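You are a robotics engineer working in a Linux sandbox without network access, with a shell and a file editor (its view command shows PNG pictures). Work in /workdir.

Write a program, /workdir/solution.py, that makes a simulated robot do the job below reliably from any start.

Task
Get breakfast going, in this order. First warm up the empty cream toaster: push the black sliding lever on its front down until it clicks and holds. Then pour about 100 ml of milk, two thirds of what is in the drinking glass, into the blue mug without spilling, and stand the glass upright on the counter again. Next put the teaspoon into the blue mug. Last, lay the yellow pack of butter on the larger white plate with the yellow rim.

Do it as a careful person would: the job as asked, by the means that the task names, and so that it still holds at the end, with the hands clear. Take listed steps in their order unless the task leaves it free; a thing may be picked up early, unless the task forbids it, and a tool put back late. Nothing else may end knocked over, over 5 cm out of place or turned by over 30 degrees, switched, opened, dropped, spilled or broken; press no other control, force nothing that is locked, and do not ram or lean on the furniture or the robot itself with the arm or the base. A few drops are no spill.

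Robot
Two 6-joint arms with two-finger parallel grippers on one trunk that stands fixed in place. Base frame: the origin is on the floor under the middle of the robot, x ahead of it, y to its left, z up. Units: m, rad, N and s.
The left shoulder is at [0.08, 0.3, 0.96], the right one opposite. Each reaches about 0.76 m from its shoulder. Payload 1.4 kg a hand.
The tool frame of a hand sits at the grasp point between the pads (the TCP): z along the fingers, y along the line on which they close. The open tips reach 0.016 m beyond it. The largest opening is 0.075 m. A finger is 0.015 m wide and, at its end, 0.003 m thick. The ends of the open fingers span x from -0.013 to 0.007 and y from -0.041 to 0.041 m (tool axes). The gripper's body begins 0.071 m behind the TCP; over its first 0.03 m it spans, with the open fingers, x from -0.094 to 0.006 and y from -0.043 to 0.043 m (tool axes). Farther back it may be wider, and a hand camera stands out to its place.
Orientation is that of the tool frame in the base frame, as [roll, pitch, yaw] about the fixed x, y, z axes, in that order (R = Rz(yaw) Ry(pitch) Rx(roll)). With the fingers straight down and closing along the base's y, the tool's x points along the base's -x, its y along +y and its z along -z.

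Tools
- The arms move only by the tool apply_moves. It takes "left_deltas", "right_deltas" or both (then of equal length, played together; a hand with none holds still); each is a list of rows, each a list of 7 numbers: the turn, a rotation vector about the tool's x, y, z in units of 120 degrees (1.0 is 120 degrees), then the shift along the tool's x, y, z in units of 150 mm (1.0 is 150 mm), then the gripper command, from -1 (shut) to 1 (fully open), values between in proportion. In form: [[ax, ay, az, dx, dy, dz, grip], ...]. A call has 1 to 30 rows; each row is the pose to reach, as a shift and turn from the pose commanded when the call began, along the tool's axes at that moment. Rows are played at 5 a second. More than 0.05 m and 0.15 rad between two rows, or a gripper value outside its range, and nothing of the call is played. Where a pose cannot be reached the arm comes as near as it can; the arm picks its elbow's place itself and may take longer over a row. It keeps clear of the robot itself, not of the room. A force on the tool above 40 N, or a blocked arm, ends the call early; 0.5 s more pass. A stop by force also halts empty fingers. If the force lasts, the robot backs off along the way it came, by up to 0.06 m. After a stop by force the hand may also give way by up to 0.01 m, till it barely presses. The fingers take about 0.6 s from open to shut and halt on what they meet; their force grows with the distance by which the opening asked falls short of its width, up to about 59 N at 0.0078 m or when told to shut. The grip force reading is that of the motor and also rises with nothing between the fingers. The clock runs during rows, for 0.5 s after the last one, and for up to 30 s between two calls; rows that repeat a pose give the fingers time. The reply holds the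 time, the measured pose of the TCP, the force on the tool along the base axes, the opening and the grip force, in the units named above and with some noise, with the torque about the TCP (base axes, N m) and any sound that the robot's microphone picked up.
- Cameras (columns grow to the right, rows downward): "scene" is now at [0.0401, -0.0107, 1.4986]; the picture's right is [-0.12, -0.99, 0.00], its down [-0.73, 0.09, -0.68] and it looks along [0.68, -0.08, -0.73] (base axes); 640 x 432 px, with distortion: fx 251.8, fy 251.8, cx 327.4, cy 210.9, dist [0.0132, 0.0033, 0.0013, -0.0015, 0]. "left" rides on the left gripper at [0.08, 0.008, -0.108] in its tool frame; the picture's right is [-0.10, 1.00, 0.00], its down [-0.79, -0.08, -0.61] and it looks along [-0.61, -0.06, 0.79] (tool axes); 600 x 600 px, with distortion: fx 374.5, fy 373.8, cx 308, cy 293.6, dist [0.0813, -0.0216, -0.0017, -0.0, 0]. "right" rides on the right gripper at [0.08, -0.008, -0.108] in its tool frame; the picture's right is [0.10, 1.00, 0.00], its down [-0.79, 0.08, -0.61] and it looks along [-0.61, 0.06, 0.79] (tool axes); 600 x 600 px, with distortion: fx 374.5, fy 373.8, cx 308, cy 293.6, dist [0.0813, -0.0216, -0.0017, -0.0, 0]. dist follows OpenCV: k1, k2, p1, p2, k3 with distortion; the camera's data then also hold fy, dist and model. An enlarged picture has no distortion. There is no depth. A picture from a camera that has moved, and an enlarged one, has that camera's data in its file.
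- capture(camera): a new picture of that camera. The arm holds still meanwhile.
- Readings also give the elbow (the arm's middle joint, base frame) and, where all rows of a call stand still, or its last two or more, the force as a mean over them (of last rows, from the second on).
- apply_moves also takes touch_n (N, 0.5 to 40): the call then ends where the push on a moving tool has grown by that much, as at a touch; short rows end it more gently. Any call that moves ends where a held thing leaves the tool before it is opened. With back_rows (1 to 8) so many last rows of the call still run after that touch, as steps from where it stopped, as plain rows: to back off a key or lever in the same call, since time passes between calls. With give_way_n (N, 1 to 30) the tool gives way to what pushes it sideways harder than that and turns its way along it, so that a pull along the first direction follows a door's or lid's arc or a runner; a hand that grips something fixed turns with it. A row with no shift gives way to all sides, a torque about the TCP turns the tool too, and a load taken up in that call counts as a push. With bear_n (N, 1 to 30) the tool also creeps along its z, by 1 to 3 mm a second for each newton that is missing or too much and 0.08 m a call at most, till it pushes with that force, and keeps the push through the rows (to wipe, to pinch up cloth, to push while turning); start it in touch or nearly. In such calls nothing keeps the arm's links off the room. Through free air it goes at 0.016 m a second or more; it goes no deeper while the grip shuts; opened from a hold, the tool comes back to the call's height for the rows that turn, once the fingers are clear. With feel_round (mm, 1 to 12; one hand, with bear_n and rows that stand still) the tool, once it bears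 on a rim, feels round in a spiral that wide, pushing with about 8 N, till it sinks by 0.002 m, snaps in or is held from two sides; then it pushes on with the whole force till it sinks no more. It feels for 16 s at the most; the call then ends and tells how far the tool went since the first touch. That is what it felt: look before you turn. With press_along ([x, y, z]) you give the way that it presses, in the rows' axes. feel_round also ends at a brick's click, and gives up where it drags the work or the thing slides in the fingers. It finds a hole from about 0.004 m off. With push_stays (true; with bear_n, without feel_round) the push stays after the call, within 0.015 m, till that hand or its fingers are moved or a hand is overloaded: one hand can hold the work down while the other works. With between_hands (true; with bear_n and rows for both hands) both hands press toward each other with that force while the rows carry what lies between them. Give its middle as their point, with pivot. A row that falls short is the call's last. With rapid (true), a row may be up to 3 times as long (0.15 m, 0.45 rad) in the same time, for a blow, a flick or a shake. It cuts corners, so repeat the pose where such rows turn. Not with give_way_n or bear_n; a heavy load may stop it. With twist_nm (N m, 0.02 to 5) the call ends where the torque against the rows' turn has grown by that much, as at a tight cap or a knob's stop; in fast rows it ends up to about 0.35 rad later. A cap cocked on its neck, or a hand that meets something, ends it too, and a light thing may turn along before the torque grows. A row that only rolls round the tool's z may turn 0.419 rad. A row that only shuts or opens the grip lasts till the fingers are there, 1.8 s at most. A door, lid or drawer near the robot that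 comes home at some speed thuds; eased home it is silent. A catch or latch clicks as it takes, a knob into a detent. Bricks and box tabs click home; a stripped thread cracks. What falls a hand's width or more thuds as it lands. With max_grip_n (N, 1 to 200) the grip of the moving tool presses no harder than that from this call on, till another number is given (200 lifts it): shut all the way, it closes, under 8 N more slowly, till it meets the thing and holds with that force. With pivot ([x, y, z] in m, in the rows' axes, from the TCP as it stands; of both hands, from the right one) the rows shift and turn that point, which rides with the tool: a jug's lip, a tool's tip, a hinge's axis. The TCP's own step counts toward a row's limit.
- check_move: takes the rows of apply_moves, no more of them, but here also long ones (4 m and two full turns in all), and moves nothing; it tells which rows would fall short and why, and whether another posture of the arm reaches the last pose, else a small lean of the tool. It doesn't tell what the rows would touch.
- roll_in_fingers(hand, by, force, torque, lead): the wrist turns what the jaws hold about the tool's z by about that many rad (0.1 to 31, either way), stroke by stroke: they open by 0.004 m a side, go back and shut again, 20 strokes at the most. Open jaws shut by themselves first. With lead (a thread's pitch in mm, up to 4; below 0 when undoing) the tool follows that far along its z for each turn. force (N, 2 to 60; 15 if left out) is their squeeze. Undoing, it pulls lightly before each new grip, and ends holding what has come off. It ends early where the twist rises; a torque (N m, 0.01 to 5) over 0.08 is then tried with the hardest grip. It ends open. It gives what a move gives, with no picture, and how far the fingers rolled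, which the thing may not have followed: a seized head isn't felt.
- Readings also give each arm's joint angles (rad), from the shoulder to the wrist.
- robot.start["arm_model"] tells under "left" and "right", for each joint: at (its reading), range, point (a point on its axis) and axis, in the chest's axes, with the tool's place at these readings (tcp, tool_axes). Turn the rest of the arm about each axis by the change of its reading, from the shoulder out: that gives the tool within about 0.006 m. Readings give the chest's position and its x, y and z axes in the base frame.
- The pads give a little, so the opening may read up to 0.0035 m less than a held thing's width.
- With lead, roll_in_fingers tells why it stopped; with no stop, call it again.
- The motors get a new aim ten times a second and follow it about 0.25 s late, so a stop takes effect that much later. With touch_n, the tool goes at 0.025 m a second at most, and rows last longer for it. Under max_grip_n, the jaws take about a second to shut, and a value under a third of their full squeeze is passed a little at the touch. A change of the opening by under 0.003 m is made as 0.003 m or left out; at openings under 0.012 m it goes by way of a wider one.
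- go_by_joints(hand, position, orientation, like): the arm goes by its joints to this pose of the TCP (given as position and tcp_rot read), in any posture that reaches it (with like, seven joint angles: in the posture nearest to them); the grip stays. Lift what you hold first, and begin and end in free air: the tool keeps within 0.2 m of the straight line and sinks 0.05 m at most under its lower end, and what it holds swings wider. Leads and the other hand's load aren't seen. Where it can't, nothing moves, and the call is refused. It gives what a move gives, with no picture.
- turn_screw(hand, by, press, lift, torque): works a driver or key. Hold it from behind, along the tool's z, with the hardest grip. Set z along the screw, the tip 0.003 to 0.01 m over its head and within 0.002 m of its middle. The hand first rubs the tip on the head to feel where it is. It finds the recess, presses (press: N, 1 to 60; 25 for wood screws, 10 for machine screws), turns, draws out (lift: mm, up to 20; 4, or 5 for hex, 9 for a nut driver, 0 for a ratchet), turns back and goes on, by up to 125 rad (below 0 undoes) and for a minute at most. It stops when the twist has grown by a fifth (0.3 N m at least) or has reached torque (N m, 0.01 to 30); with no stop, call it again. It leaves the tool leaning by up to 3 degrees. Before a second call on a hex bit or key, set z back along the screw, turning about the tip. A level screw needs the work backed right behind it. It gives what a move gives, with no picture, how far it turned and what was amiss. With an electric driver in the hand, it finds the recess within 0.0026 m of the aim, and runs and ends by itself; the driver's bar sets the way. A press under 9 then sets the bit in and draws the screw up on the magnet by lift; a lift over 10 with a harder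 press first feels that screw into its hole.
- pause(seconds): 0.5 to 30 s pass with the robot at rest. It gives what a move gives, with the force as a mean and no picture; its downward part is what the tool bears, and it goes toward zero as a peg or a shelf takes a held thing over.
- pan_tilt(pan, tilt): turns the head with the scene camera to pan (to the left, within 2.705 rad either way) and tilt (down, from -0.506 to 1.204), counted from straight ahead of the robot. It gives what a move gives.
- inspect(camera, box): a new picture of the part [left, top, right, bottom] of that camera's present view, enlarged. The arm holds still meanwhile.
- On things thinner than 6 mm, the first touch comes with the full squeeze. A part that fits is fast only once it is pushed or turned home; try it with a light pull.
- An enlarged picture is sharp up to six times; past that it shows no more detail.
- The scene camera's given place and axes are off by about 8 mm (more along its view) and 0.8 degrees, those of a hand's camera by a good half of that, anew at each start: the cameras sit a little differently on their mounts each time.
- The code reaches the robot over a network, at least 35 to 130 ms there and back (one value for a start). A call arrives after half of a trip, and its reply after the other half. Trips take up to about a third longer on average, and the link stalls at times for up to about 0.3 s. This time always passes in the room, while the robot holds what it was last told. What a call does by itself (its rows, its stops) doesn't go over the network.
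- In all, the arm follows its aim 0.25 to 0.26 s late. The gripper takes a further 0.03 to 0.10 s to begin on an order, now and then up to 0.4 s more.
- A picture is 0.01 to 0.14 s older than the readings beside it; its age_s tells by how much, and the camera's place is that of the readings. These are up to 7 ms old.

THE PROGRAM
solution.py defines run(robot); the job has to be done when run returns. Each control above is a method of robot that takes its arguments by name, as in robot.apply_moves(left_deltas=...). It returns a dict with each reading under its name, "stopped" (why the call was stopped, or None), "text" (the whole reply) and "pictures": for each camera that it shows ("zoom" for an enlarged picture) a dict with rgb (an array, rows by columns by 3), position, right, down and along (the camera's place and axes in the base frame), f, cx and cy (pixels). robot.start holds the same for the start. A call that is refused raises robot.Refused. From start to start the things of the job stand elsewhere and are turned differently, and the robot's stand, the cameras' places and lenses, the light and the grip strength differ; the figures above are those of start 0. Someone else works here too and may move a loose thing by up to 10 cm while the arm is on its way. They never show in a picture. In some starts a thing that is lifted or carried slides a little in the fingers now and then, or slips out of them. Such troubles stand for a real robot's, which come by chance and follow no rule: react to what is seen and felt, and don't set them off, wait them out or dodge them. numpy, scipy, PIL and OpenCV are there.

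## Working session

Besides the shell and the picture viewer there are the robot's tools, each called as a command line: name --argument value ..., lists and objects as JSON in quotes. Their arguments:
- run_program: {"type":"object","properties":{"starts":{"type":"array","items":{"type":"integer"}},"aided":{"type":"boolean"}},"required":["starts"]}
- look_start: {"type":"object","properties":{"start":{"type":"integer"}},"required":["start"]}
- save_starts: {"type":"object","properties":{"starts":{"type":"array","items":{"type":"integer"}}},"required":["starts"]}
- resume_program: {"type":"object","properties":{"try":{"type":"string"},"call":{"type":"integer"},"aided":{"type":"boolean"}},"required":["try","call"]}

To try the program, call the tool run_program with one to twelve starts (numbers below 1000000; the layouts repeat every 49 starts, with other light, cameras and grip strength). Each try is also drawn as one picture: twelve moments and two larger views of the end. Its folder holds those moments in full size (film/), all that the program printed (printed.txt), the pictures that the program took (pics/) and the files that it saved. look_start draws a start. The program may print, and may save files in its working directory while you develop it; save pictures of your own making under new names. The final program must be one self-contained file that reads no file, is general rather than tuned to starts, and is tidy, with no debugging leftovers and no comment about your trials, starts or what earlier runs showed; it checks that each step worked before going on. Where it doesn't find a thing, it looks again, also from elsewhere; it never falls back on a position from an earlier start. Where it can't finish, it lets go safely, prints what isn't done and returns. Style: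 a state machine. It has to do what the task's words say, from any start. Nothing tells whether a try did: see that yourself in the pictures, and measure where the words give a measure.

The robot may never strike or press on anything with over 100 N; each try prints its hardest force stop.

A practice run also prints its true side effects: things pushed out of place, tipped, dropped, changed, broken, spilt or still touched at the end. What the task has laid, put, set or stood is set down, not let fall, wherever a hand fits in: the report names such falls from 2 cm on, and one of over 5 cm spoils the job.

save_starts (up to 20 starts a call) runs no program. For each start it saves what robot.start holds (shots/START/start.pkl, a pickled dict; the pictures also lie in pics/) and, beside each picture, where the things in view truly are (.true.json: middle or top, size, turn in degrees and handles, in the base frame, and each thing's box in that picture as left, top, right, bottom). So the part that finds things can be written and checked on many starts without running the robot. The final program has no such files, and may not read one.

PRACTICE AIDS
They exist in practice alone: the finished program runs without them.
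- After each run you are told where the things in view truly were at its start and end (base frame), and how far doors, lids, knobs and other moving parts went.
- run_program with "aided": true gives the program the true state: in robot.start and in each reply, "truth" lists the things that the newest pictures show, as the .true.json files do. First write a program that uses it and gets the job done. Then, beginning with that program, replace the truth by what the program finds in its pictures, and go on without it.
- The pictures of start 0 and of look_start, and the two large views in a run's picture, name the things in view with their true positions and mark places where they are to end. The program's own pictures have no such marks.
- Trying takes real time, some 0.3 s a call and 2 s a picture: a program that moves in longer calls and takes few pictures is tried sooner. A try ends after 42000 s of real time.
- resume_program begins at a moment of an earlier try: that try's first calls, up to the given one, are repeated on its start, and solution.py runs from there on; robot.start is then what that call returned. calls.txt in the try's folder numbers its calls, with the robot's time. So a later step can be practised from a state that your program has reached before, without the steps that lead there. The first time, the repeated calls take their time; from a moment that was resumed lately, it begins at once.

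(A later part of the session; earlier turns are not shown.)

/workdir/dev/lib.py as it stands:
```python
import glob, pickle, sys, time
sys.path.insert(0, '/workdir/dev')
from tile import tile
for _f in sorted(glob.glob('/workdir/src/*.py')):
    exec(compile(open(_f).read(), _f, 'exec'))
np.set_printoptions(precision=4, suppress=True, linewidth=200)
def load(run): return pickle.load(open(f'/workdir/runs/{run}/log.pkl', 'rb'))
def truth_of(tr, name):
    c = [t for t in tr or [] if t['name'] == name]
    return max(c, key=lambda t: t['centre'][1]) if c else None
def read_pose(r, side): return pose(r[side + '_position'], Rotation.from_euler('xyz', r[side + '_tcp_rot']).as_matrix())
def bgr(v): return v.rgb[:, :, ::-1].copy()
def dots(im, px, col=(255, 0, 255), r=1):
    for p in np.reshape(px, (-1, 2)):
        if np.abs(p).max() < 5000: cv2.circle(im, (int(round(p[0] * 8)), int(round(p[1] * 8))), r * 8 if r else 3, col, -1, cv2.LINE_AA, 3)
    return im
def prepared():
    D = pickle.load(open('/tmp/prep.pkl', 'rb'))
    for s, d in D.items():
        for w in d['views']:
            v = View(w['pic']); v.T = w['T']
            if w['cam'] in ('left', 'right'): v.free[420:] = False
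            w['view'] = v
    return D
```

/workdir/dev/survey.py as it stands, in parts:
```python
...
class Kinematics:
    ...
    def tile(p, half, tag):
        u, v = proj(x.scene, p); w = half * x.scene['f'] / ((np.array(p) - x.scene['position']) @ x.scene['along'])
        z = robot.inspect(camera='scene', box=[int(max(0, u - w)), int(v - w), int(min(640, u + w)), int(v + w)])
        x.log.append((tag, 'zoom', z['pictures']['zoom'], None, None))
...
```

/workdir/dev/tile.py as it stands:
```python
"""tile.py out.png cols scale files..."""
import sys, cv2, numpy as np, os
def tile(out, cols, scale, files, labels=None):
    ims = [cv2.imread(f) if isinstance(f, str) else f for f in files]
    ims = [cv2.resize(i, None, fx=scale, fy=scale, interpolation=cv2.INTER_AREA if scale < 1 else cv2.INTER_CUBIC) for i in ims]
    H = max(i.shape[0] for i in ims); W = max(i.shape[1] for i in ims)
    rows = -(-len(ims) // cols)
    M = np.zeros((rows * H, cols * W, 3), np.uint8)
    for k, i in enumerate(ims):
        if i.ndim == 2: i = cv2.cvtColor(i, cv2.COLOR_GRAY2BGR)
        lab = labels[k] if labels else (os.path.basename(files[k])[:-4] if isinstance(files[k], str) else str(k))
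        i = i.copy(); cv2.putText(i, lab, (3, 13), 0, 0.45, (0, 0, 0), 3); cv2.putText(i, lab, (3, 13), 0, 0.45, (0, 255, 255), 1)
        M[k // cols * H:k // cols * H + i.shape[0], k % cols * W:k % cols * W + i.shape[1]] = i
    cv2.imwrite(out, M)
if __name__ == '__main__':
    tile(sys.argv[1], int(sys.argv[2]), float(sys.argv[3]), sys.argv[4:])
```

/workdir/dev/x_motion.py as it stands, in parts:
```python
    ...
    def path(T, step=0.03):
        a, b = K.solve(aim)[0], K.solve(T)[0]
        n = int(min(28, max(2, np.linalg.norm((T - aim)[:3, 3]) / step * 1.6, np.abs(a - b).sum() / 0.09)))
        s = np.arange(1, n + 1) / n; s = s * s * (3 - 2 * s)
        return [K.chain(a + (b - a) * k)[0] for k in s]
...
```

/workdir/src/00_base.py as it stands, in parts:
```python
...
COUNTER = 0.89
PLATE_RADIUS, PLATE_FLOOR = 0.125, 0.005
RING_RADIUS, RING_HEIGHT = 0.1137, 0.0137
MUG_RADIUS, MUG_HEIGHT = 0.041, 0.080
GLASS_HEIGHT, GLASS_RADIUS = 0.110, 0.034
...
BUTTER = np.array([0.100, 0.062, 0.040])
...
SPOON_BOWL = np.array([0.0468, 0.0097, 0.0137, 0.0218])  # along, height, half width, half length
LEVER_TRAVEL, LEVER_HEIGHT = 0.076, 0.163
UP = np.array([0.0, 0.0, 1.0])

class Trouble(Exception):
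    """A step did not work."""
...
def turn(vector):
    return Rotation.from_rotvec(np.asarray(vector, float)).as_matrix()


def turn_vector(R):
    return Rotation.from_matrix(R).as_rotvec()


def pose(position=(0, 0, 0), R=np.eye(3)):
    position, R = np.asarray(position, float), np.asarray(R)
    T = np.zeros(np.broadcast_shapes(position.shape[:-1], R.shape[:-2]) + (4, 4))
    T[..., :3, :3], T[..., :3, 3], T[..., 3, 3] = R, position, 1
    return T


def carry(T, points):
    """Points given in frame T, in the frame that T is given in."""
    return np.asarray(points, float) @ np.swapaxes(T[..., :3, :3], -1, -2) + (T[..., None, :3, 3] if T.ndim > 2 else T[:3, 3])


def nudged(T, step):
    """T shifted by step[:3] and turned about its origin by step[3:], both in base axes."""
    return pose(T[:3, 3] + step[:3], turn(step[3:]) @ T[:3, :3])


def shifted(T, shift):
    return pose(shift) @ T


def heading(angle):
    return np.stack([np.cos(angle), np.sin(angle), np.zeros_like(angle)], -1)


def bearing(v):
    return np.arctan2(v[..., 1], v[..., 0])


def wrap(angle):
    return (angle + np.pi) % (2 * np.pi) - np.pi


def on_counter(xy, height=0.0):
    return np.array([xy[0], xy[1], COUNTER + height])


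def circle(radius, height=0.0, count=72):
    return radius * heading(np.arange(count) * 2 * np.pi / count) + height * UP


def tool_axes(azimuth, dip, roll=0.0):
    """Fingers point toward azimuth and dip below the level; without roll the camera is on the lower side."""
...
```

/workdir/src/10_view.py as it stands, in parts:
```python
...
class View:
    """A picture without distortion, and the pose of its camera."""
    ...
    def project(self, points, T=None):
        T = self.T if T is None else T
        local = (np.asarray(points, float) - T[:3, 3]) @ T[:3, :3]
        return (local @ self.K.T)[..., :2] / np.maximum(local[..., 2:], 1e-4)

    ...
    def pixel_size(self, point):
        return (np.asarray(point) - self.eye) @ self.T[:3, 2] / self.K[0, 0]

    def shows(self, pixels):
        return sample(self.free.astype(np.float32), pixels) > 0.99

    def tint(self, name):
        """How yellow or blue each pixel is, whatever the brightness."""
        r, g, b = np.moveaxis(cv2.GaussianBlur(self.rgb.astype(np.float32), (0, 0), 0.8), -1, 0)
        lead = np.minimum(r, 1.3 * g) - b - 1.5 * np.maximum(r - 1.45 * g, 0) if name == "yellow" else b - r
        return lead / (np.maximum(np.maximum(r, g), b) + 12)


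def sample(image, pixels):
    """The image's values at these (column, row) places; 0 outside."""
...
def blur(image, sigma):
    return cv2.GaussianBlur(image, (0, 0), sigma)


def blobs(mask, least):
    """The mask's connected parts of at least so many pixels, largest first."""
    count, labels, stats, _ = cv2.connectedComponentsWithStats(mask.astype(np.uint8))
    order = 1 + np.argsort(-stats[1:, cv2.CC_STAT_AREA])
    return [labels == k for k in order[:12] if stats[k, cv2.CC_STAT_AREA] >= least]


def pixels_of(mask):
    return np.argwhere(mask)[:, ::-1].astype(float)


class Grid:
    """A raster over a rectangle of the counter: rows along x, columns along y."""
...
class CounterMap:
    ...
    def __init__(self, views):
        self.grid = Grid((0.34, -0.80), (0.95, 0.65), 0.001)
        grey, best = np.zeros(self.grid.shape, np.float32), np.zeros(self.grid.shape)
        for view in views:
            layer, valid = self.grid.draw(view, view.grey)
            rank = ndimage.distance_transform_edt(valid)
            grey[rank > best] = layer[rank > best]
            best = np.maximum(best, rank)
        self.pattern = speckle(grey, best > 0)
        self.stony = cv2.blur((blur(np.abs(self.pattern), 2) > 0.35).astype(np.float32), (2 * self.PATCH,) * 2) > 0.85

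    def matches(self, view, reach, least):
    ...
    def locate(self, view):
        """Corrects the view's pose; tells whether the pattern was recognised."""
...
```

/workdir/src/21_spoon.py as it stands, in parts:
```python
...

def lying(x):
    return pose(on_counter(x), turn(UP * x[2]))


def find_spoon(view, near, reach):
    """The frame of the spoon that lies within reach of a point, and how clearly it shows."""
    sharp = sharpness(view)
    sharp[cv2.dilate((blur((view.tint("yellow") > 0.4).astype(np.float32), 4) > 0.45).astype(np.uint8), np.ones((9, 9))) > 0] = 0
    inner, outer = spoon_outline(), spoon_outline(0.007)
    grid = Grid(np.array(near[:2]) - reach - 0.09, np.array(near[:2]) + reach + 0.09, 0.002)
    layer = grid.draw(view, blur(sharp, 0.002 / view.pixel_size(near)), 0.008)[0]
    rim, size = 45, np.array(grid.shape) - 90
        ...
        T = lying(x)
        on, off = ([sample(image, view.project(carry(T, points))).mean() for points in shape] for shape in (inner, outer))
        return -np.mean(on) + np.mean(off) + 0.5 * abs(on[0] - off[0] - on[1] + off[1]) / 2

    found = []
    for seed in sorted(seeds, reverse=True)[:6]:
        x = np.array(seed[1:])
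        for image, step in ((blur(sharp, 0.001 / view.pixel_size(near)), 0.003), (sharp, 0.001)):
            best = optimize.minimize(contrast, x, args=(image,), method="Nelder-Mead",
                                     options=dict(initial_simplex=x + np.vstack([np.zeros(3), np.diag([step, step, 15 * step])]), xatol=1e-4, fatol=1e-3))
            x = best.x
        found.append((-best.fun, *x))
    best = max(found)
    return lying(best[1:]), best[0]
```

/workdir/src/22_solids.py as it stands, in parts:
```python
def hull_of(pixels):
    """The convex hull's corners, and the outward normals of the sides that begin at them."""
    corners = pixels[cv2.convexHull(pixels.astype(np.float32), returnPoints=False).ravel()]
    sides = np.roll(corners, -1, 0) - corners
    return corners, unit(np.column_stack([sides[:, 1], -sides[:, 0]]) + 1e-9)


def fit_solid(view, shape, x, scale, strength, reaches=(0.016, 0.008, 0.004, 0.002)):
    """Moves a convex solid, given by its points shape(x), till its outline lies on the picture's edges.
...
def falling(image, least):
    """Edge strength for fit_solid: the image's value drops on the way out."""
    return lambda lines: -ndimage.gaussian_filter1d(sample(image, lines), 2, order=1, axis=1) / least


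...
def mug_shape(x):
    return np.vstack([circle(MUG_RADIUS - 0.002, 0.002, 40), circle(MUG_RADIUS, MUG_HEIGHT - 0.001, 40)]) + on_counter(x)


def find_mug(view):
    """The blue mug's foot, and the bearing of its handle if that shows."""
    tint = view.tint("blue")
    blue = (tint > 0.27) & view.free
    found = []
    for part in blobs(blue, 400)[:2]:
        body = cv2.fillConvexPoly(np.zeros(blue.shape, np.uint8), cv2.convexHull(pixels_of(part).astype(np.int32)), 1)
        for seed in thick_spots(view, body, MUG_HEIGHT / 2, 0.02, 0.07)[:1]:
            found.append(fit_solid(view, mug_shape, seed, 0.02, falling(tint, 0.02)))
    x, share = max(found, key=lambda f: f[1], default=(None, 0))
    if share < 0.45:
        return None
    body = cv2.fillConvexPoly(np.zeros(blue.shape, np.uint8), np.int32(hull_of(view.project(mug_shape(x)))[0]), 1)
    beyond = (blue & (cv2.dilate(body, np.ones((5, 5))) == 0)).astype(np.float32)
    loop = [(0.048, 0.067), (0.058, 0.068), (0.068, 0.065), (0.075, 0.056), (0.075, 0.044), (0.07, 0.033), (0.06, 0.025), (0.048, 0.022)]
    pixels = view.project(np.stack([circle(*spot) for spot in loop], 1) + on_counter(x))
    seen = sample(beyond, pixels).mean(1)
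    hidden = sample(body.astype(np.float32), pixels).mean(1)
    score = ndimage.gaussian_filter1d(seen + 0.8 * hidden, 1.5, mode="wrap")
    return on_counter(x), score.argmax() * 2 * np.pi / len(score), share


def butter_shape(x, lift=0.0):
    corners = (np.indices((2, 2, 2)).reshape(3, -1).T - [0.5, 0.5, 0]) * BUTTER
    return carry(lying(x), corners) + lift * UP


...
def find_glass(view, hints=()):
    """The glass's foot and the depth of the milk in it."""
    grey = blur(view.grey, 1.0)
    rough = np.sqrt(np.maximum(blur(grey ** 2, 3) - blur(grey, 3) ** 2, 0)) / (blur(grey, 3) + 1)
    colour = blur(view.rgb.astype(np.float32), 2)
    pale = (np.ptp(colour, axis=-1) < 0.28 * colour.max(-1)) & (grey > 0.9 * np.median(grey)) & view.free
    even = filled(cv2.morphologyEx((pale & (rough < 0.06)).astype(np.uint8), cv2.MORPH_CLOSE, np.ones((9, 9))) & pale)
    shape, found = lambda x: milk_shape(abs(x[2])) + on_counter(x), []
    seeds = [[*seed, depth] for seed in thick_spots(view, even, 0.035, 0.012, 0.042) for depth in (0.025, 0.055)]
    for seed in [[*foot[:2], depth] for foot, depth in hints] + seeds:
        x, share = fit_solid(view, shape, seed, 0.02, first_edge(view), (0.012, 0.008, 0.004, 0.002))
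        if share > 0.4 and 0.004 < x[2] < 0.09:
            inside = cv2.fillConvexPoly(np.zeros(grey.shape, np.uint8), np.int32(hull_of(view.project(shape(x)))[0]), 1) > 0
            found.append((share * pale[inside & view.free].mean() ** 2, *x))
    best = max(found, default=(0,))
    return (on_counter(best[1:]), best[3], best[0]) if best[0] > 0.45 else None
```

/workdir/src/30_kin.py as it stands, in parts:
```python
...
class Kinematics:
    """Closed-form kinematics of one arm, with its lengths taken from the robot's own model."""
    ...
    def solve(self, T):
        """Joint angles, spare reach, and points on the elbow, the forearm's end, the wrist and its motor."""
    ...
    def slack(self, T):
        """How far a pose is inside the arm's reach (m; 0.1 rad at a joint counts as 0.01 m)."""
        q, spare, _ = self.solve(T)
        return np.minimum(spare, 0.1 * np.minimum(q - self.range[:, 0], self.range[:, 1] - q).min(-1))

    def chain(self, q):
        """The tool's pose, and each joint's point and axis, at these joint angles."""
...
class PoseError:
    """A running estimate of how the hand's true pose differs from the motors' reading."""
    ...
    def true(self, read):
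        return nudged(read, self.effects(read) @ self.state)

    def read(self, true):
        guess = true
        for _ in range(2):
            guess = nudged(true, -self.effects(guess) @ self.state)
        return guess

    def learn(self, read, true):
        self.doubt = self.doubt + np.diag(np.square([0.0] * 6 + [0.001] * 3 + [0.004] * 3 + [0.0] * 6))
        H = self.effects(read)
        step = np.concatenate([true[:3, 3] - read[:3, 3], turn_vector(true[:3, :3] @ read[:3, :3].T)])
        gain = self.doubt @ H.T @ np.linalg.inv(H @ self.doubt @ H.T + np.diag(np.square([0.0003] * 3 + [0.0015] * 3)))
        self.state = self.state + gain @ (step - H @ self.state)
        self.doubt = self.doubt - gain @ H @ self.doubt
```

```bash
cd /workdir; python3 - <<'E'
import re
p='src/00_base.py'; s=open(p).read()
s=s.replace("LEVER_TRAVEL, LEVER_HEIGHT = 0.076, 0.163\n","""TOASTER = np.array([0.27, 0.17, 0.19])
LEVER_TRAVEL, LEVER_TOP, LEVER_OUT = 0.076, 0.160, 0.022
OPEN = 0.075
FINGER = np.array([[0.016, 0.005, -0.009, 0.003], [0.0, 0.007, -0.020, 0.005], [-0.013, 0.007, -0.029, 0.008],  # z, both x, thickness
                   [-0.035, 0.008, -0.043, 0.018], [-0.055, 0.009, -0.060, 0.028], [-0.067, 0.009, -0.090, 0.030]])
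TIP = np.array([0.004, 0.0, 0.016])  # the corner of the fingers' ends that is nearest to the camera
""")
s=s.replace('''def heading(angle):''','''def inverse(T):
    return np.linalg.inv(T)


def between(first, second):
    """The step that nudges the first pose into the second."""
    return np.concatenate([second[:3, 3] - first[:3, 3], turn_vector(second[:3, :3] @ first[:3, :3].T)])


def combinations(*choices):
    """Each choice as a flat array, over all their combinations."""
    return [grid.ravel() for grid in np.meshgrid(*choices, indexing="ij")]


def degrees(first, last, step):
    return np.radians(np.arange(first, last + step / 2, step))


def heading(angle):''')
open(p,'w').write(s)
p='src/30_kin.py'; s=open(p).read()
s=s.replace("step = np.concatenate([true[:3, 3] - read[:3, 3], turn_vector(true[:3, :3] @ read[:3, :3].T)])\n        gain","gain").replace("(step - H @ self.state)","(between(read, true) - H @ self.state)")
open(p,'w').write(s)
E
cat > src/23_toaster.py <<'E'


def toaster_marks():
    """For the slot, the dial and the button: points on them and on the cream beside them. The toaster's x is out of its front."""
    marks = [([[0, 0, h] for h in heights], [[0, y, h] for h in heights for y in (-0.008, 0.008)]) for heights in ((0.1, 0.11), (0.118, 0.126))]
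    ring = circle(1, 0, 8)[:, [2, 0, 1]]
    marks.append((0.008 * ring + [0.001, 0.0295, 0.037], 0.017 * ring[:5] + [0, 0.0295, 0.037]))
    marks.append((0.003 * ring + [0, -0.030, 0.037], 0.011 * ring + [0, -0.030, 0.037]))
    return marks


def contrast_of(view, image, marks, T):
    """How much darker each mark is than what is beside it, with the marks carried by the frames T."""
    levels = [[sample(image, view.project(carry(T, points))) for points in mark] for mark in marks]
    return np.array([(np.sort(light)[..., :3].mean(-1) - dark.mean(-1)) / (light.mean(-1) + 20) for dark, light in levels])


def find_toaster(view):
    """The frame on the counter under the slot of the toaster's lever."""
    marks, image = toaster_marks(), blur(view.grey, 1.0)
    x, y, yaw = combinations(np.arange(0.5, 0.86, 0.005), np.arange(-0.1, 0.5, 0.003), degrees(150, 210, 20))
    frames = pose(np.column_stack([x, y, np.full(len(x), COUNTER)]), turn(np.outer(yaw, UP)))
    contrast = contrast_of(view, blur(view.grey, 0.002 / view.pixel_size(on_counter((0.68, 0.2), 0.1))), marks, frames)
    best = (contrast.min(0) + contrast.mean(0)).argmax()
    toaster, contrast = seat_toaster([view], frames[best])
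    return toaster if contrast > 0.35 else None


def seat_toaster(views, toaster):
    """The toaster's frame that fits its marks best, and the contrast of the faintest one in the first view."""
    marks, x = toaster_marks(), np.array([*toaster[:2, 3], bearing(toaster[:3, 0])])
    for width in (0.004, 0.002):
        images = [blur(view.grey, width / view.pixel_size(toaster[:3, 3] + 0.1 * UP)) for view in views]
        shown = [[mark for mark in marks if view.shows(view.project(carry(toaster, mark[1]))).all()] or marks for view in views]
        cost = lambda x: -sum(contrast_of(*seen, lying(x)).sum() for seen in zip(views, images, shown))
        x = simplex(cost, x, [width, width, 0.1]).x
    return lying(x), contrast_of(views[0], views[0].grey, shown[0], lying(x)).min()


def lever_top(view, toaster):
    """The height of the lever's top over the counter, or None if the lever doesn't show."""
    heights = np.arange(LEVER_TOP - LEVER_TRAVEL - 0.01, LEVER_TOP + 0.012, 0.001)
    sides = (-0.011, 0.011)
    dark = [[x, y, h] for y in sides for x, h in ((0.002, -0.001), (0.01, -0.002), (LEVER_OUT - 0.003, -0.009))]
    light = [[x, y, h] for y in sides for x, h in ((0, 0.004), (LEVER_OUT, -0.017))]
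    contrast = contrast_of(view, blur(view.grey, 0.001 / view.pixel_size(toaster[:3, 3])), [(dark, light)], pose(np.outer(heights, UP)) @ toaster)[0]
    return heights[contrast.argmax()] if contrast.max() > 0.3 else None
E
python3 - <<'E'
p='/workdir/src/21_spoon.py'; s=open(p).read()
old=s[s.index("            best = optimize.minimize(contrast"):s.index("            x = best.x")]
s=s.replace(old,"            best = simplex(lambda x: contrast(x, image), x, [step, step, 15 * step])\n")
s=s.replace('''def lying(x):
    return pose(on_counter(x), turn(UP * x[2]))


''','')
open(p,'w').write(s)
p='/workdir/src/00_base.py'; s=open(p).read()
s=s.replace('''def circle(''','''def lying(x):
    """A frame on the counter from its place and bearing."""
    return pose(on_counter(x), turn(UP * x[2]))


def simplex(cost, x, steps):
    corners = np.asarray(x, float) + np.vstack([np.zeros(len(x)), np.diag(steps)])
    return optimize.minimize(cost, x, method="Nelder-Mead", options=dict(initial_simplex=corners, xatol=1e-4, fatol=1e-3))


def circle(''')
open(p,'w').write(s)
E
cat > /tmp/t6.py <<'E'
import sys; sys.path.insert(0,'/workdir/dev')
from lib import *
D=prepared()
for s,d in D.items():
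    tiles=[w for w in d['views'] if w['tag']=='tile']; t0=time.time()
    t=truth_of(tiles[0]['truth'],'toaster lever') or truth_of(d['views'][0]['truth'],'toaster lever'); h=np.array(t['handles'][0])+d['offset']
    T=find_toaster(tiles[0]['view'])
    if T is None: print(s,'none'); continue
    f=lambda T:'%s %.1f'%((carry(inverse(T),h)[:2]*1000).round(1),np.degrees(bearing(-T[:3,0])))
    o=[f(T),lever_top(tiles[0]['view'],T)]
    for w in d['views']:
        if w['tag'].startswith('lever'):
            T2,c=seat_toaster([w['view'],tiles[0]['view']],T); o+=[w['tag'],f(T2),round(c,2),lever_top(w['view'],T2)]
    print(s,*[round(x,3) if isinstance(x,float) else x for x in o],'%.1fs'%(time.time()-t0))
E
python3 /tmp/t6.py
```

```text
0 [11.8 -1.3] 7.8 0.16 lever55 [12.2 -1.1] 7.8 0.61 None lever38 [12.1 -1.2] 7.9 0.65 None 0.6s
1 [14.3 -2.5] 6.6 0.16 lever55 [14.9 -2.5] 7.3 0.63 None lever38 [14.7 -2.6] 7.2 0.7 0.161 0.5s
4 [11.4 -1. ] 7.6 0.16 lever55 [11.5 -0.7] 7.0 0.62 0.161 lever38 [11.3 -1. ] 7.4 0.7 0.161 0.5s
51 [14.  -2.2] 7.1 0.16 lever60 [14.2 -2. ] 6.8 0.64 None lever38 [13.9 -2.1] 6.6 0.7 0.161 0.6s
52 [14.1 -2.3] 7.3 0.159 lever60 [14.1 -2.2] 6.8 0.64 0.161 lever38 [14.2 -2.2] 7.2 0.71 None 0.5s
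54 [13.9 -2.1] 7.2 0.159 lever60 [14. -2.] 6.7 0.64 0.16 lever38 [13.8 -2.1] 6.9 0.7 0.161 0.5s
56 [10.5 -0.6] 8.1 None lever60 [10.8 -0.4] 7.5 0.64 None lever38 [11.  -0.5] 8.1 0.68 None 0.5s
62 [12.2 -1.8] 8.0 0.159 lever60 [12.3 -1.7] 8.0 0.63 0.16 lever38 [11.9 -1.9] 7.8 0.7 0.16 0.5s
63 [13.9 -2.4] 8.0 0.167 lever60 [13.8 -2.3] 7.7 0.7 0.161 lever38 [11.5 -2.7] 4.7 0.72 0.089 0.5s
73 [14.1 -2.5] 7.7 0.166 lever60 [14.6 -2.1] 7.2 0.63 None lever38 [13.8 -2.4] 7.1 0.71 0.16 0.5s
74 [13.5 -2.2] 7.7 0.159 lever60 [13.8 -2.1] 7.9 0.63 0.16 lever38 [11.9 -2.5] 5.5 0.72 0.161 0.5s
```

```bash
cd /workdir; python3 - <<'E'
p='/workdir/src/23_toaster.py'; s=open(p).read()
s=s[:s.index("def lever_top")]+'''def lever_drop(view, toaster):
    """How far the lever is down, or None if it doesn't show."""
    drops = np.arange(-0.01, LEVER_TRAVEL + 0.012, 0.001)
    knob = [[x, y, LEVER_TOP + h] for y in (-0.01, 0.01) for x, h in ((0.002, -0.001), (0.01, -0.001), (0.018, -0.003), (0.02, -0.009))]
    beside = [[0.01, y, LEVER_TOP + h] for y in (-0.025, 0.025) for h in (0.002, -0.003, -0.008)]
    contrast = contrast_of(view, view.grey, [(knob, beside)], pose(np.outer(-drops, UP)) @ toaster)[0]
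    return np.median(drops[contrast > 0.9 * contrast.max()]) if contrast.max() > 0.3 else None
'''
open(p,'w').write(s)
E
sed -i 's/lever_top/lever_drop/g' /tmp/t6.py; python3 /tmp/t6.py
```

```text
0 [11.8 -1.3] 7.8 0.001 lever55 [12.2 -1.1] 7.8 0.61 -0.001 lever38 [12.1 -1.2] 7.9 0.65 0.002 0.6s
1 [14.3 -2.5] 6.6 0.0 lever55 [14.9 -2.5] 7.3 0.63 -0.001 lever38 [14.7 -2.6] 7.2 0.7 -0.0 0.5s
4 [11.4 -1. ] 7.6 0.0 lever55 [11.5 -0.7] 7.0 0.62 0.004 lever38 [11.3 -1. ] 7.4 0.7 0.003 0.5s
51 [14.  -2.2] 7.1 0.0 lever60 [14.2 -2. ] 6.8 0.64 -0.004 lever38 [13.9 -2.1] 6.6 0.7 -0.001 0.5s
52 [14.1 -2.3] 7.3 0.0 lever60 [14.1 -2.2] 6.8 0.64 0.004 lever38 [14.2 -2.2] 7.2 0.71 0.004 0.5s
54 [13.9 -2.1] 7.2 0.0 lever60 [14. -2.] 6.7 0.64 0.004 lever38 [13.8 -2.1] 6.9 0.7 0.003 0.5s
56 [10.5 -0.6] 8.1 0.003 lever60 [10.8 -0.4] 7.5 0.64 0.002 lever38 [11.  -0.5] 8.1 0.68 0.002 0.5s
62 [12.2 -1.8] 8.0 0.0 lever60 [12.3 -1.7] 8.0 0.63 -0.0 lever38 [11.9 -1.9] 7.8 0.7 0.004 0.5s
63 [13.9 -2.4] 8.0 0.016 lever60 [13.8 -2.3] 7.7 0.7 0.002 lever38 [11.5 -2.7] 4.7 0.72 0.0 0.4s
73 [14.1 -2.5] 7.7 0.016 lever60 [14.6 -2.1] 7.2 0.63 -0.001 lever38 [13.8 -2.4] 7.1 0.71 0.004 0.5s
74 [13.5 -2.2] 7.7 0.0 lever60 [13.8 -2.1] 7.9 0.63 -0.0 lever38 [11.9 -2.5] 5.5 0.72 0.002 0.5s
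```

```bash
cd /workdir; cat > src/40_room.py <<'E'


# ---------------------------------------------------------------- what is in the way: each solid is a function that gives distances to it
def beyond(*excess):
    return np.sqrt(sum(np.maximum(e, 0) ** 2 for e in excess)) + np.minimum(np.maximum.reduce(excess), 0)


def block(T, low, high):
    middle, half = (np.array(high) + low) / 2, (np.array(high) - low) / 2
    return lambda p: beyond(*np.moveaxis(np.abs((p - T[:3, 3]) @ T[:3, :3] - middle) - half, -1, 0))


def turned(foot, profile):
    """A round solid on the counter, from the distance to its profile."""
    return lambda p: profile(np.hypot(p[..., 0] - foot[0], p[..., 1] - foot[1]), p[..., 2] - COUNTER)


def union(*solids):
    return lambda p: np.minimum.reduce([solid(p) for solid in solids])


def plate_height(radius):
    return np.interp(radius, [0.08, PLATE_RADIUS], [PLATE_FLOOR, 0.018])


def plate_solid(centre):
    return turned(centre, lambda r, h: beyond(r - PLATE_RADIUS, h - plate_height(r)))


def glass_solid(foot):
    return turned(foot, lambda r, h: beyond(r - GLASS_RADIUS, h - GLASS_HEIGHT))


def mug_solid(foot, handles):
    cup = turned(foot, lambda r, h: np.minimum(beyond(np.abs(r - MUG_RADIUS + 0.002) - 0.002, h - MUG_HEIGHT), beyond(r - MUG_RADIUS, h - MUG_FLOOR)))
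    return union(cup, *[block(lying([*foot[:2], angle]), (MUG_RADIUS, -0.012, 0.015), (0.081, 0.012, 0.074)) for angle in handles])


def butter_solid(frame):
    return block(frame, BUTTER * (-0.5, -0.5, 0), BUTTER * (0.5, 0.5, 1))


def spoon_solid(frame):
    return block(frame, (-0.07, -0.014, 0), (0.07, 0.014, 0.014))


def toaster_solid(frame):
    body = block(frame, (-TOASTER[0] + 0.025, -TOASTER[1] / 2 + 0.025, 0), (-0.025, TOASTER[1] / 2 - 0.025, TOASTER[2] - 0.025))
    return union(lambda p: body(p) - 0.025, block(frame, (0, -0.04, 0.024), (0.013, 0.042, 0.05)))


def lever_solid(toaster, drop):
    return block(toaster, (0, -0.018, LEVER_TOP - drop - 0.012), (LEVER_OUT, 0.018, LEVER_TOP - drop))


class Room(dict):
    """The solids by name."""

    def without(self, *names):
        return Room({name: solid for name, solid in self.items() if name not in names})

    def distance(self, points):
        return union(*self.values())(points)

    def clutter(self, counter_map):
        """Whatever else stands on the counter: the columns that hide the stone from the head and are no known solid."""
        grid, eye = Grid((0.3, -0.85), (1.0, 0.6), 0.01), counter_map.eye
        levels, feet = np.arange(32)[:, None, None, None] * grid.cell, grid.points()
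        shadows = eye + (feet + levels * UP - eye) * (eye[2] - COUNTER) / (eye[2] - COUNTER - levels)
        stone = sample(counter_map.stone, (shadows[..., 1::-1] - counter_map.grid.low[::-1]) / counter_map.grid.cell) > 0.5
        known = self.without("counter").distance(feet + (eye - feet) * levels[:20] / (eye[2] - COUNTER)).min(0) < 0.015
        on_top = np.maximum.accumulate(ndimage.binary_opening(stone[0], np.ones((1, 5))), axis=0)
        columns = np.minimum.accumulate(~stone, axis=0) & on_top & ~known
        columns = ndimage.binary_opening(columns, np.ones((3, 3, 3)))
        field = (ndimage.distance_transform_edt(~columns) - 1) * grid.cell if columns.any() else np.ones(columns.shape)
        return lambda p: ndimage.map_coordinates(field, np.moveaxis((p - on_counter(grid.low))[..., [2, 0, 1]], -1, 0) / grid.cell, order=1, cval=1.0)


def balls(points, radius):
    points = np.reshape(points, (-1, 3))
    return np.column_stack([points, np.full(len(points), radius)])


def finger_points(opening, side):
    depths = np.linspace(FINGER[0, 0], FINGER[-1, 0], 9)
    front, back, thickness = (np.interp(-depths, -FINGER[:, 0], FINGER[:, k]) for k in (1, 2, 3))
    return np.concatenate([np.column_stack([front + (back - front) * across, side * (opening / 2 + out * thickness), depths])
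                           for across, out in ((0, 0), (0, 1), (0.5, 0), (0.5, 1), (1, 0), (1, 1))])


def hand_balls(opening):
    """The hand as balls in the tool frame. They grow with their distance from the tips, as the doubt about their place does."""
    body = np.column_stack(combinations(np.linspace(-0.079, -0.009, 4), np.linspace(-0.032, 0.032, 4), [-0.086]))
    hand = np.vstack([balls([finger_points(opening, side) for side in (-1, 1)], 0), balls(body, 0.016),
                      balls([[-0.044, 0, z] for z in (-0.12, -0.15)], 0.033), balls([[x, 0, -0.115] for x in (0.01, 0.035, 0.06)], 0.008),
                      balls([[0.09, y, -0.122] for y in (-0.008, 0.008)], 0.016)])
    hand[:, 3] += 0.04 * np.maximum(np.hypot(hand[:, 0], hand[:, 2]) - 0.03, 0)
    return hand


def gap(T, shape, room):
    """How far a shape of balls, carried by each of the poses, stays from the room's solids."""
    return (room.distance(carry(T, shape[:, :3])) - shape[:, 3]).min(-1)
E
cat > src/50_arm.py <<'E'


# ---------------------------------------------------------------- moving
class Slip(Trouble):
    """The held thing has left the fingers."""


def rows_along(path, step):
    """Lists of poses for the calls that follow a path, at most `step` (m) apart, setting off and coming to rest gently."""
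    moves = np.array([between(a, b) for a, b in zip(path, path[1:])])
    lengths = np.maximum(np.linalg.norm(moves[:, :3], axis=1), np.linalg.norm(moves[:, 3:], axis=1) / 3.5) + 1e-9
    run = np.concatenate([[0], np.cumsum(lengths)])
    calls = int(np.ceil(run[-1] / step / 24))
    count = int(np.ceil(run[-1] / step / calls)) + 2
    pace = np.minimum(np.minimum(np.arange(count) + 1, count - np.arange(count)), 3)
    for call in range(calls):
        places = np.interp((call + np.cumsum(pace) / pace.sum()) / calls * run[-1], run, np.arange(len(run)))
        poses = [nudged(path[k], (place - k) * moves[k]) for place in places for k in [min(int(place), len(moves) - 1)]]
        yield poses + poses[-1:]


def straight(first, last, count=6):
    return [nudged(first, share * between(first, last)) for share in np.linspace(0, 1, count)]


class Arm:
    """One arm, moved and read in the frame of the counter's map."""

    FAST, STEADY, SLOW = 0.03, 0.014, 0.005

    def __init__(self, robot, side):
        self.robot, self.side = robot, side
        self.kinematics = Kinematics(robot.start["arm_model"][side], np.array(robot.start["chest position"]))
        self.error = PoseError(self.kinematics)
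        self.note(robot.start)
        self.aim, self.asked = self.read, OPEN
        self.given_mount = self.mount = inverse(self.read) @ View(robot.start["pictures"][side]).T
        self.calibrated, self.load = False, None

    def note(self, reply):
        self.read = pose(reply[f"{self.side}_position"], Rotation.from_euler("xyz", reply[f"{self.side}_tcp_rot"]).as_matrix())
        self.opening, self.force = reply[f"{self.side}_opening"], np.array(reply[f"{self.side}_contact_force"])

    @property
    def pose(self):
        return self.error.true(self.read)

    def play(self, aims, touching=False, **options):
        """One call through poses as the motors read them. A stop is trouble unless a touch is expected."""
        moves = [inverse(self.aim) @ aim for aim in aims]
        rows = [[*turn_vector(move[:3, :3]) / np.radians(120), *move[:3, 3] / 0.15, 2 * self.asked / OPEN - 1] for move in moves]
        reply = self.robot.apply_moves(**{f"{self.side}_deltas": [[float(value) for value in row] for row in rows]}, **options)
        self.note(reply)
        astray = not touching and np.linalg.norm((aims[-1] - self.read)[:3, 3]) > 0.03
        self.aim = self.read if reply["stopped"] or astray else aims[-1]
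        if reply["stopped"] and not touching:
            raise Trouble(f"the {self.side} arm was stopped: {reply['stopped']}")
        return reply

    def grip(self, opening, **options):
        self.asked = opening
        return self.play([self.aim] * 5, **options)

    def glide(self, aims, step):
        for poses in rows_along([self.aim, *aims], step):
            self.play(poses)

    def follow(self, path, step):
        self.glide([self.error.read(T) for T in path], step)

    def settle(self, goal, within):
        """Makes up for what friction leaves of the way to the goal."""
        for _ in range(4):
            miss = between(self.read, self.error.read(goal))
            if max(np.linalg.norm(miss[:3]), 0.12 * np.linalg.norm(miss[3:])) < within:
                return
            if np.linalg.norm(miss[:3]) > 0.025 or np.linalg.norm(miss[3:]) > 0.12:
                raise Trouble(f"the {self.side} arm is held up")
            self.play([nudged(self.aim, 0.8 * miss)] * 2)

    def go(self, goal, step, within=None):
        self.follow([goal], step)
        if within:
            self.settle(goal, within)

    def gap(self, T, room, opening=None, load=None):
        """How far the arm, with the hand at each of these poses, stays from the room's solids."""
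        shape = hand_balls(self.opening if opening is None else opening)
        joints = self.kinematics.solve(T)[2]
        forearm = [joints[..., :1, :] * share + joints[..., 1:2, :] * (1 - share) for share in (0.25, 0.5)]
        links = room.distance(np.concatenate([joints[..., 1:, :]] + forearm, -2)).min(-1) - 0.045
        return np.minimum(gap(T, shape if load is None else np.vstack([shape, load]), room), links)

    def route(self, stops, level):
        """Poses through the stops: by the joints, or straight where the load has to stay level."""
        path = [stops[0]]
        for first, last in zip(stops, stops[1:]):
            a, b = self.kinematics.solve(np.array([first, last]))[0]
            count = 2 + int(np.linalg.norm((last - first)[:3, 3]) / 0.02 + np.abs(b - a).max() / 0.15)
            if level:
                path += straight(first, last, count)[1:]
            else:
                path += [self.kinematics.chain(q)[0] for q in np.linspace(a, b, count)[1:-1]] + [last]
        return np.array(path)

    def way(self, start, goal, room, level=False):
        """The shortest of some detours that keeps clear of the room, and by how much it misses the wanted clearance."""
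        ends = self.gap(np.array([start, goal]), room, load=self.load)
        aside = lambda T, back, up: shifted(T, up * UP - back * heading(bearing(T[:3, 3] - self.kinematics.base)))
        middle = self.route([start, goal], level)
        middle, detours = middle[len(middle) // 2], [[]]
        for back, up in sorted(zip(*combinations([0, 0.05, 0.1, 0.18], [0, 0.04, 0.08, 0.13, 0.19])), key=lambda d: np.hypot(*d))[1:]:
            raised = [aside(T, back, up) for T in (start, middle, goal)]
            detours += [raised[1:2], raised[:1], raised[2:], raised[::2]]
        best = (None, -np.inf)
        for stops in detours:
            if all(self.kinematics.slack(T) > 0.004 for T in stops):
                path = self.route([start, *stops, goal], level)
                apart = np.linalg.norm(path[:, None, :3, 3] - np.array([start, goal])[:, :3, 3], axis=-1)
                wanted = np.minimum((np.minimum(ends, 0.02) - 0.003 + 0.2 * apart).min(1), 0.03)
                spare = (self.gap(path, room, load=self.load) - wanted).min()
                if spare > best[1] and self.kinematics.slack(path[1:]).min() > -0.001:
                    best = (path, spare)
                if best[1] >= 0:
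                    break
        return best

    def travel(self, goal, room, step=FAST, level=False):
        path, spare = self.way(self.pose, goal, room, level)
        if spare < -0.015:
            raise Trouble(f"the {self.side} arm has no free way")
        self.follow(path[1:], step)

    def look(self, counter_map):
        """A view of the hand's camera. It also tells where the hand truly is, if it is located on the map."""
        view = View(self.robot.capture(camera=self.side)["pictures"][self.side])
        self.read = view.T @ inverse(self.given_mount)
        view.T = self.mount
        hidden = np.zeros(view.free.shape, np.uint8)
        rail = np.column_stack(combinations([0.01, -0.09], [-0.07, 0.07], [-0.062, -0.105]))
        for part in (rail, finger_points(self.opening, -1), finger_points(self.opening, 1)):
            cv2.fillConvexPoly(hidden, np.int32(hull_of(view.project(part))[0]), 1)
        view.free &= cv2.dilate(hidden, np.ones((7, 7) if self.calibrated else (41, 41))) == 0
        view.T = self.pose @ self.mount
        view.located = counter_map.locate(view)
        if view.located:
            self.error.learn(self.read, view.T @ inverse(self.mount))
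        return view

    def calibrate(self, view):
        """Corrects the camera's mount from a view that shows the open fingertips against something light."""
        tips, seen = TIP + np.outer([-1, 1], [0, self.opening / 2 + 0.002, 0]), []
        for column, row in np.int32(view.project(tips, self.given_mount)):
            patch = cv2.resize(view.grey[row - 32:row + 48, column - 40:column + 40], None, fx=4, fy=4, interpolation=cv2.INTER_CUBIC)
            dark = cv2.morphologyEx((patch < np.mean(np.percentile(patch, (5, 90)))).astype(np.uint8), cv2.MORPH_OPEN, np.ones((9, 9)))
            finger = [pixels_of(part) for part in blobs(dark, 2000) if part[-1].any() and not part[0].any()]
            if not finger:
                return
            top = finger[0][:, 1].min()
            end = finger[0][finger[0][:, 1] < top + 40]
            if np.ptp(end[:, 0]) > 80:
                return
            seen.append(np.array([end[end[:, 1] < top + 10, 0].mean() + 0.5, top]) / 4 - 0.5 + (column - 40, row - 32))
        misfit = lambda step: np.concatenate([(view.project(tips, nudged(self.given_mount, step)) - seen).ravel() / 0.4, step[:3] / 0.004, step[3:] / 0.008])
        best = optimize.least_squares(misfit, np.zeros(6), x_scale=0.01)
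        if best.cost < 15:
            self.mount, self.calibrated = nudged(self.given_mount, best.x), True
            if view.located:
                self.error.learn(self.read, view.T @ inverse(self.mount))

    def choose(self, poses, cost, room, least, opening=None, load=None):
        """The index of the cheapest of these poses that is in reach and clear of the room, or None."""
        order = np.argsort(cost)
        order = order[self.kinematics.slack(poses[order]) > 0.008]
        for batch in np.array_split(order, len(order) // 100 + 1):
            free = batch[self.gap(poses[batch], room, opening, load) > least] if len(batch) else batch
            if len(free):
                return free[0]
        return None

    def vantage(self, point, room, dip, distance, rise=0.25, swing=0.0):
        """A pose whose camera sees the point from about this distance, `rise` rad above the picture's middle."""
        swings, dips, far = combinations(degrees(-45, 45, 15), degrees(20, 85, 5), distance * np.array([1, 1.1, 1.25, 1.5]))
        R = tool_axes(bearing(point - self.kinematics.base) + swings, dips)
        spot = carry(self.mount, np.outer(far, [0, -np.sin(rise), np.cos(rise)]))
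        poses = pose(point - np.einsum("nij,nj->ni", R, spot), R)
        best = self.choose(poses, np.abs(swings - swing) + np.abs(dips - dip) + 2 * (far / distance - 1), room, 0.02, OPEN, self.load)
        if best is None:
            raise Trouble(f"the {self.side} hand finds no place to look from")
        return poses[best]
E
python3 - <<'E'
p='/workdir/src/00_base.py'; s=open(p).read()
s=s.replace("MUG_RADIUS, MUG_HEIGHT = 0.041, 0.080","MUG_RADIUS, MUG_HEIGHT, MUG_FLOOR = 0.041, 0.080, 0.005")
open(p,'w').write(s)
p='/workdir/src/10_view.py'; s=open(p).read()
s=s.replace('''        self.stony = cv2.blur((blur(np.abs(self.pattern), 2) > 0.35).astype(np.float32), (2 * self.PATCH,) * 2) > 0.85
''','''        rough = (blur(np.abs(self.pattern), 2) > 0.35).astype(np.float32)
        self.stony = cv2.blur(rough, (2 * self.PATCH,) * 2) > 0.85
        self.stone = cv2.morphologyEx((cv2.blur(rough, (9, 9)) > 0.7).astype(np.float32), cv2.MORPH_OPEN, np.ones((21, 21)))
        self.eye = views[0].eye
''')
open(p,'w').write(s)

p='/workdir/src/22_solids.py'; s=open(p).read()
a=s.index("    body = cv2.fillConvexPoly(np.zeros(blue.shape, np.uint8), np.int32(hull_of(view.project(mug_shape(x)))[0]), 1)")
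b=s.index("def butter_shape")
s=s[:a]+'''    return on_counter(x), handle_bearings(view, x, blue)


def silhouette(view, points, grow=0):
    mask = cv2.fillConvexPoly(np.zeros(view.free.shape, np.uint8), np.int32(hull_of(view.project(points))[0]), 1)
    return cv2.dilate(mask, np.ones((2 * grow + 1,) * 2)) > 0


def handle_bearings(view, foot, blue):
    """The bearings that the mug's handle may have: one where it stands out from the body, else all those that don't."""
    loop = [(0.052, 0.068), (0.06, 0.068), (0.068, 0.065), (0.075, 0.056), (0.075, 0.044), (0.07, 0.033), (0.06, 0.025), (0.052, 0.023)]
    pixels = view.project(np.stack([circle(*spot, 36) for spot in loop], 1) + on_counter(foot))
    telling = sample((view.free & ~silhouette(view, mug_shape(foot), 2)).astype(np.float32), pixels) > 0.99
    hit = sample(cv2.dilate(blue.astype(np.float32), np.ones((5, 5))), pixels) > 0.5
    score = (telling * np.where(hit, 1, -1)).sum(1)
    bearings = np.arange(36) * np.pi / 18
    return bearings[score >= (score.max() if score.max() >= 2 else -1)]


'''+s[b:]
s=s.replace('''"""The blue mug's foot, and the bearing of its handle if that shows."""''','''"""The blue mug's foot, and the bearings that its handle may have."""''')
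s=s.replace("inside = cv2.fillConvexPoly(np.zeros(grey.shape, np.uint8), np.int32(hull_of(view.project(shape(x)))[0]), 1) > 0\n            found.append((share * pale[inside & view.free]","found.append((share * pale[silhouette(view, shape(x)) & view.free]")
open(p,'w').write(s)
E
cat > /tmp/t7.py <<'E'
import sys; sys.path.insert(0,'/workdir/dev')
from lib import *
D=prepared(); ims=[]
for s,d in D.items():
    o=[]; tiles=[w for w in d['views'] if w['tag']=='tile']
    for w in [tiles[2]]+[w for w in d['views'] if w['tag'].startswith('mug')]:
        f=find_mug(w['view']); t=truth_of(w['truth'],'enamel mug')
        o.append(str(np.degrees(wrap(f[1]-np.radians(t['yaw']))).round().astype(int)) if f else 'none')
    print(s,*o)
    for w in [tiles[0]]+[w for w in d['views'] if w['tag'].startswith('butter')][:1]:
        if len(ims)>=12: break
        v=w['view']; t=truth_of(w['truth'],'butter pack'); x=[*(np.array(t['centre'])+d['offset'])[:2],np.radians(t['yaw'])]
        x,sh=fit_solid(v,butter_shape,x,np.array([0.02,0.02,0.5]),falling(v.tint('yellow'),0.025))
        im=bgr(v); c=hull_of(v.project(butter_shape(x)))[0]; cv2.polylines(im,[np.int32(c*8)],True,(255,0,255),1,cv2.LINE_AA,3)
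        m=np.clip(c.mean(0).astype(int),110,np.array(im.shape[1::-1])-110); ims.append(cv2.resize(im[m[1]-110:m[1]+110,m[0]-110:m[0]+110],None,fx=1.6,fy=1.6))
tile('/tmp/a.png',4,1,ims,['']*len(ims))
E
python3 /tmp/t7.py
```

```text
0 [-4] [-4]
1 [-4] [-4]
4 [5] [5]
51 [0] [0]
52 [-40 -30 -20 -10   0] [0]
54 [-6  4] [-6  4]
56 [-1] [-1]
62 [-4] [-4]
63 [2] [2]
73 [-38 -28 -18  -8   2 142 152 162 172] [-178 -168 -158 -148 -138 -128   -8    2   12   22   32  152  162  172]
74 [4] [4]
```

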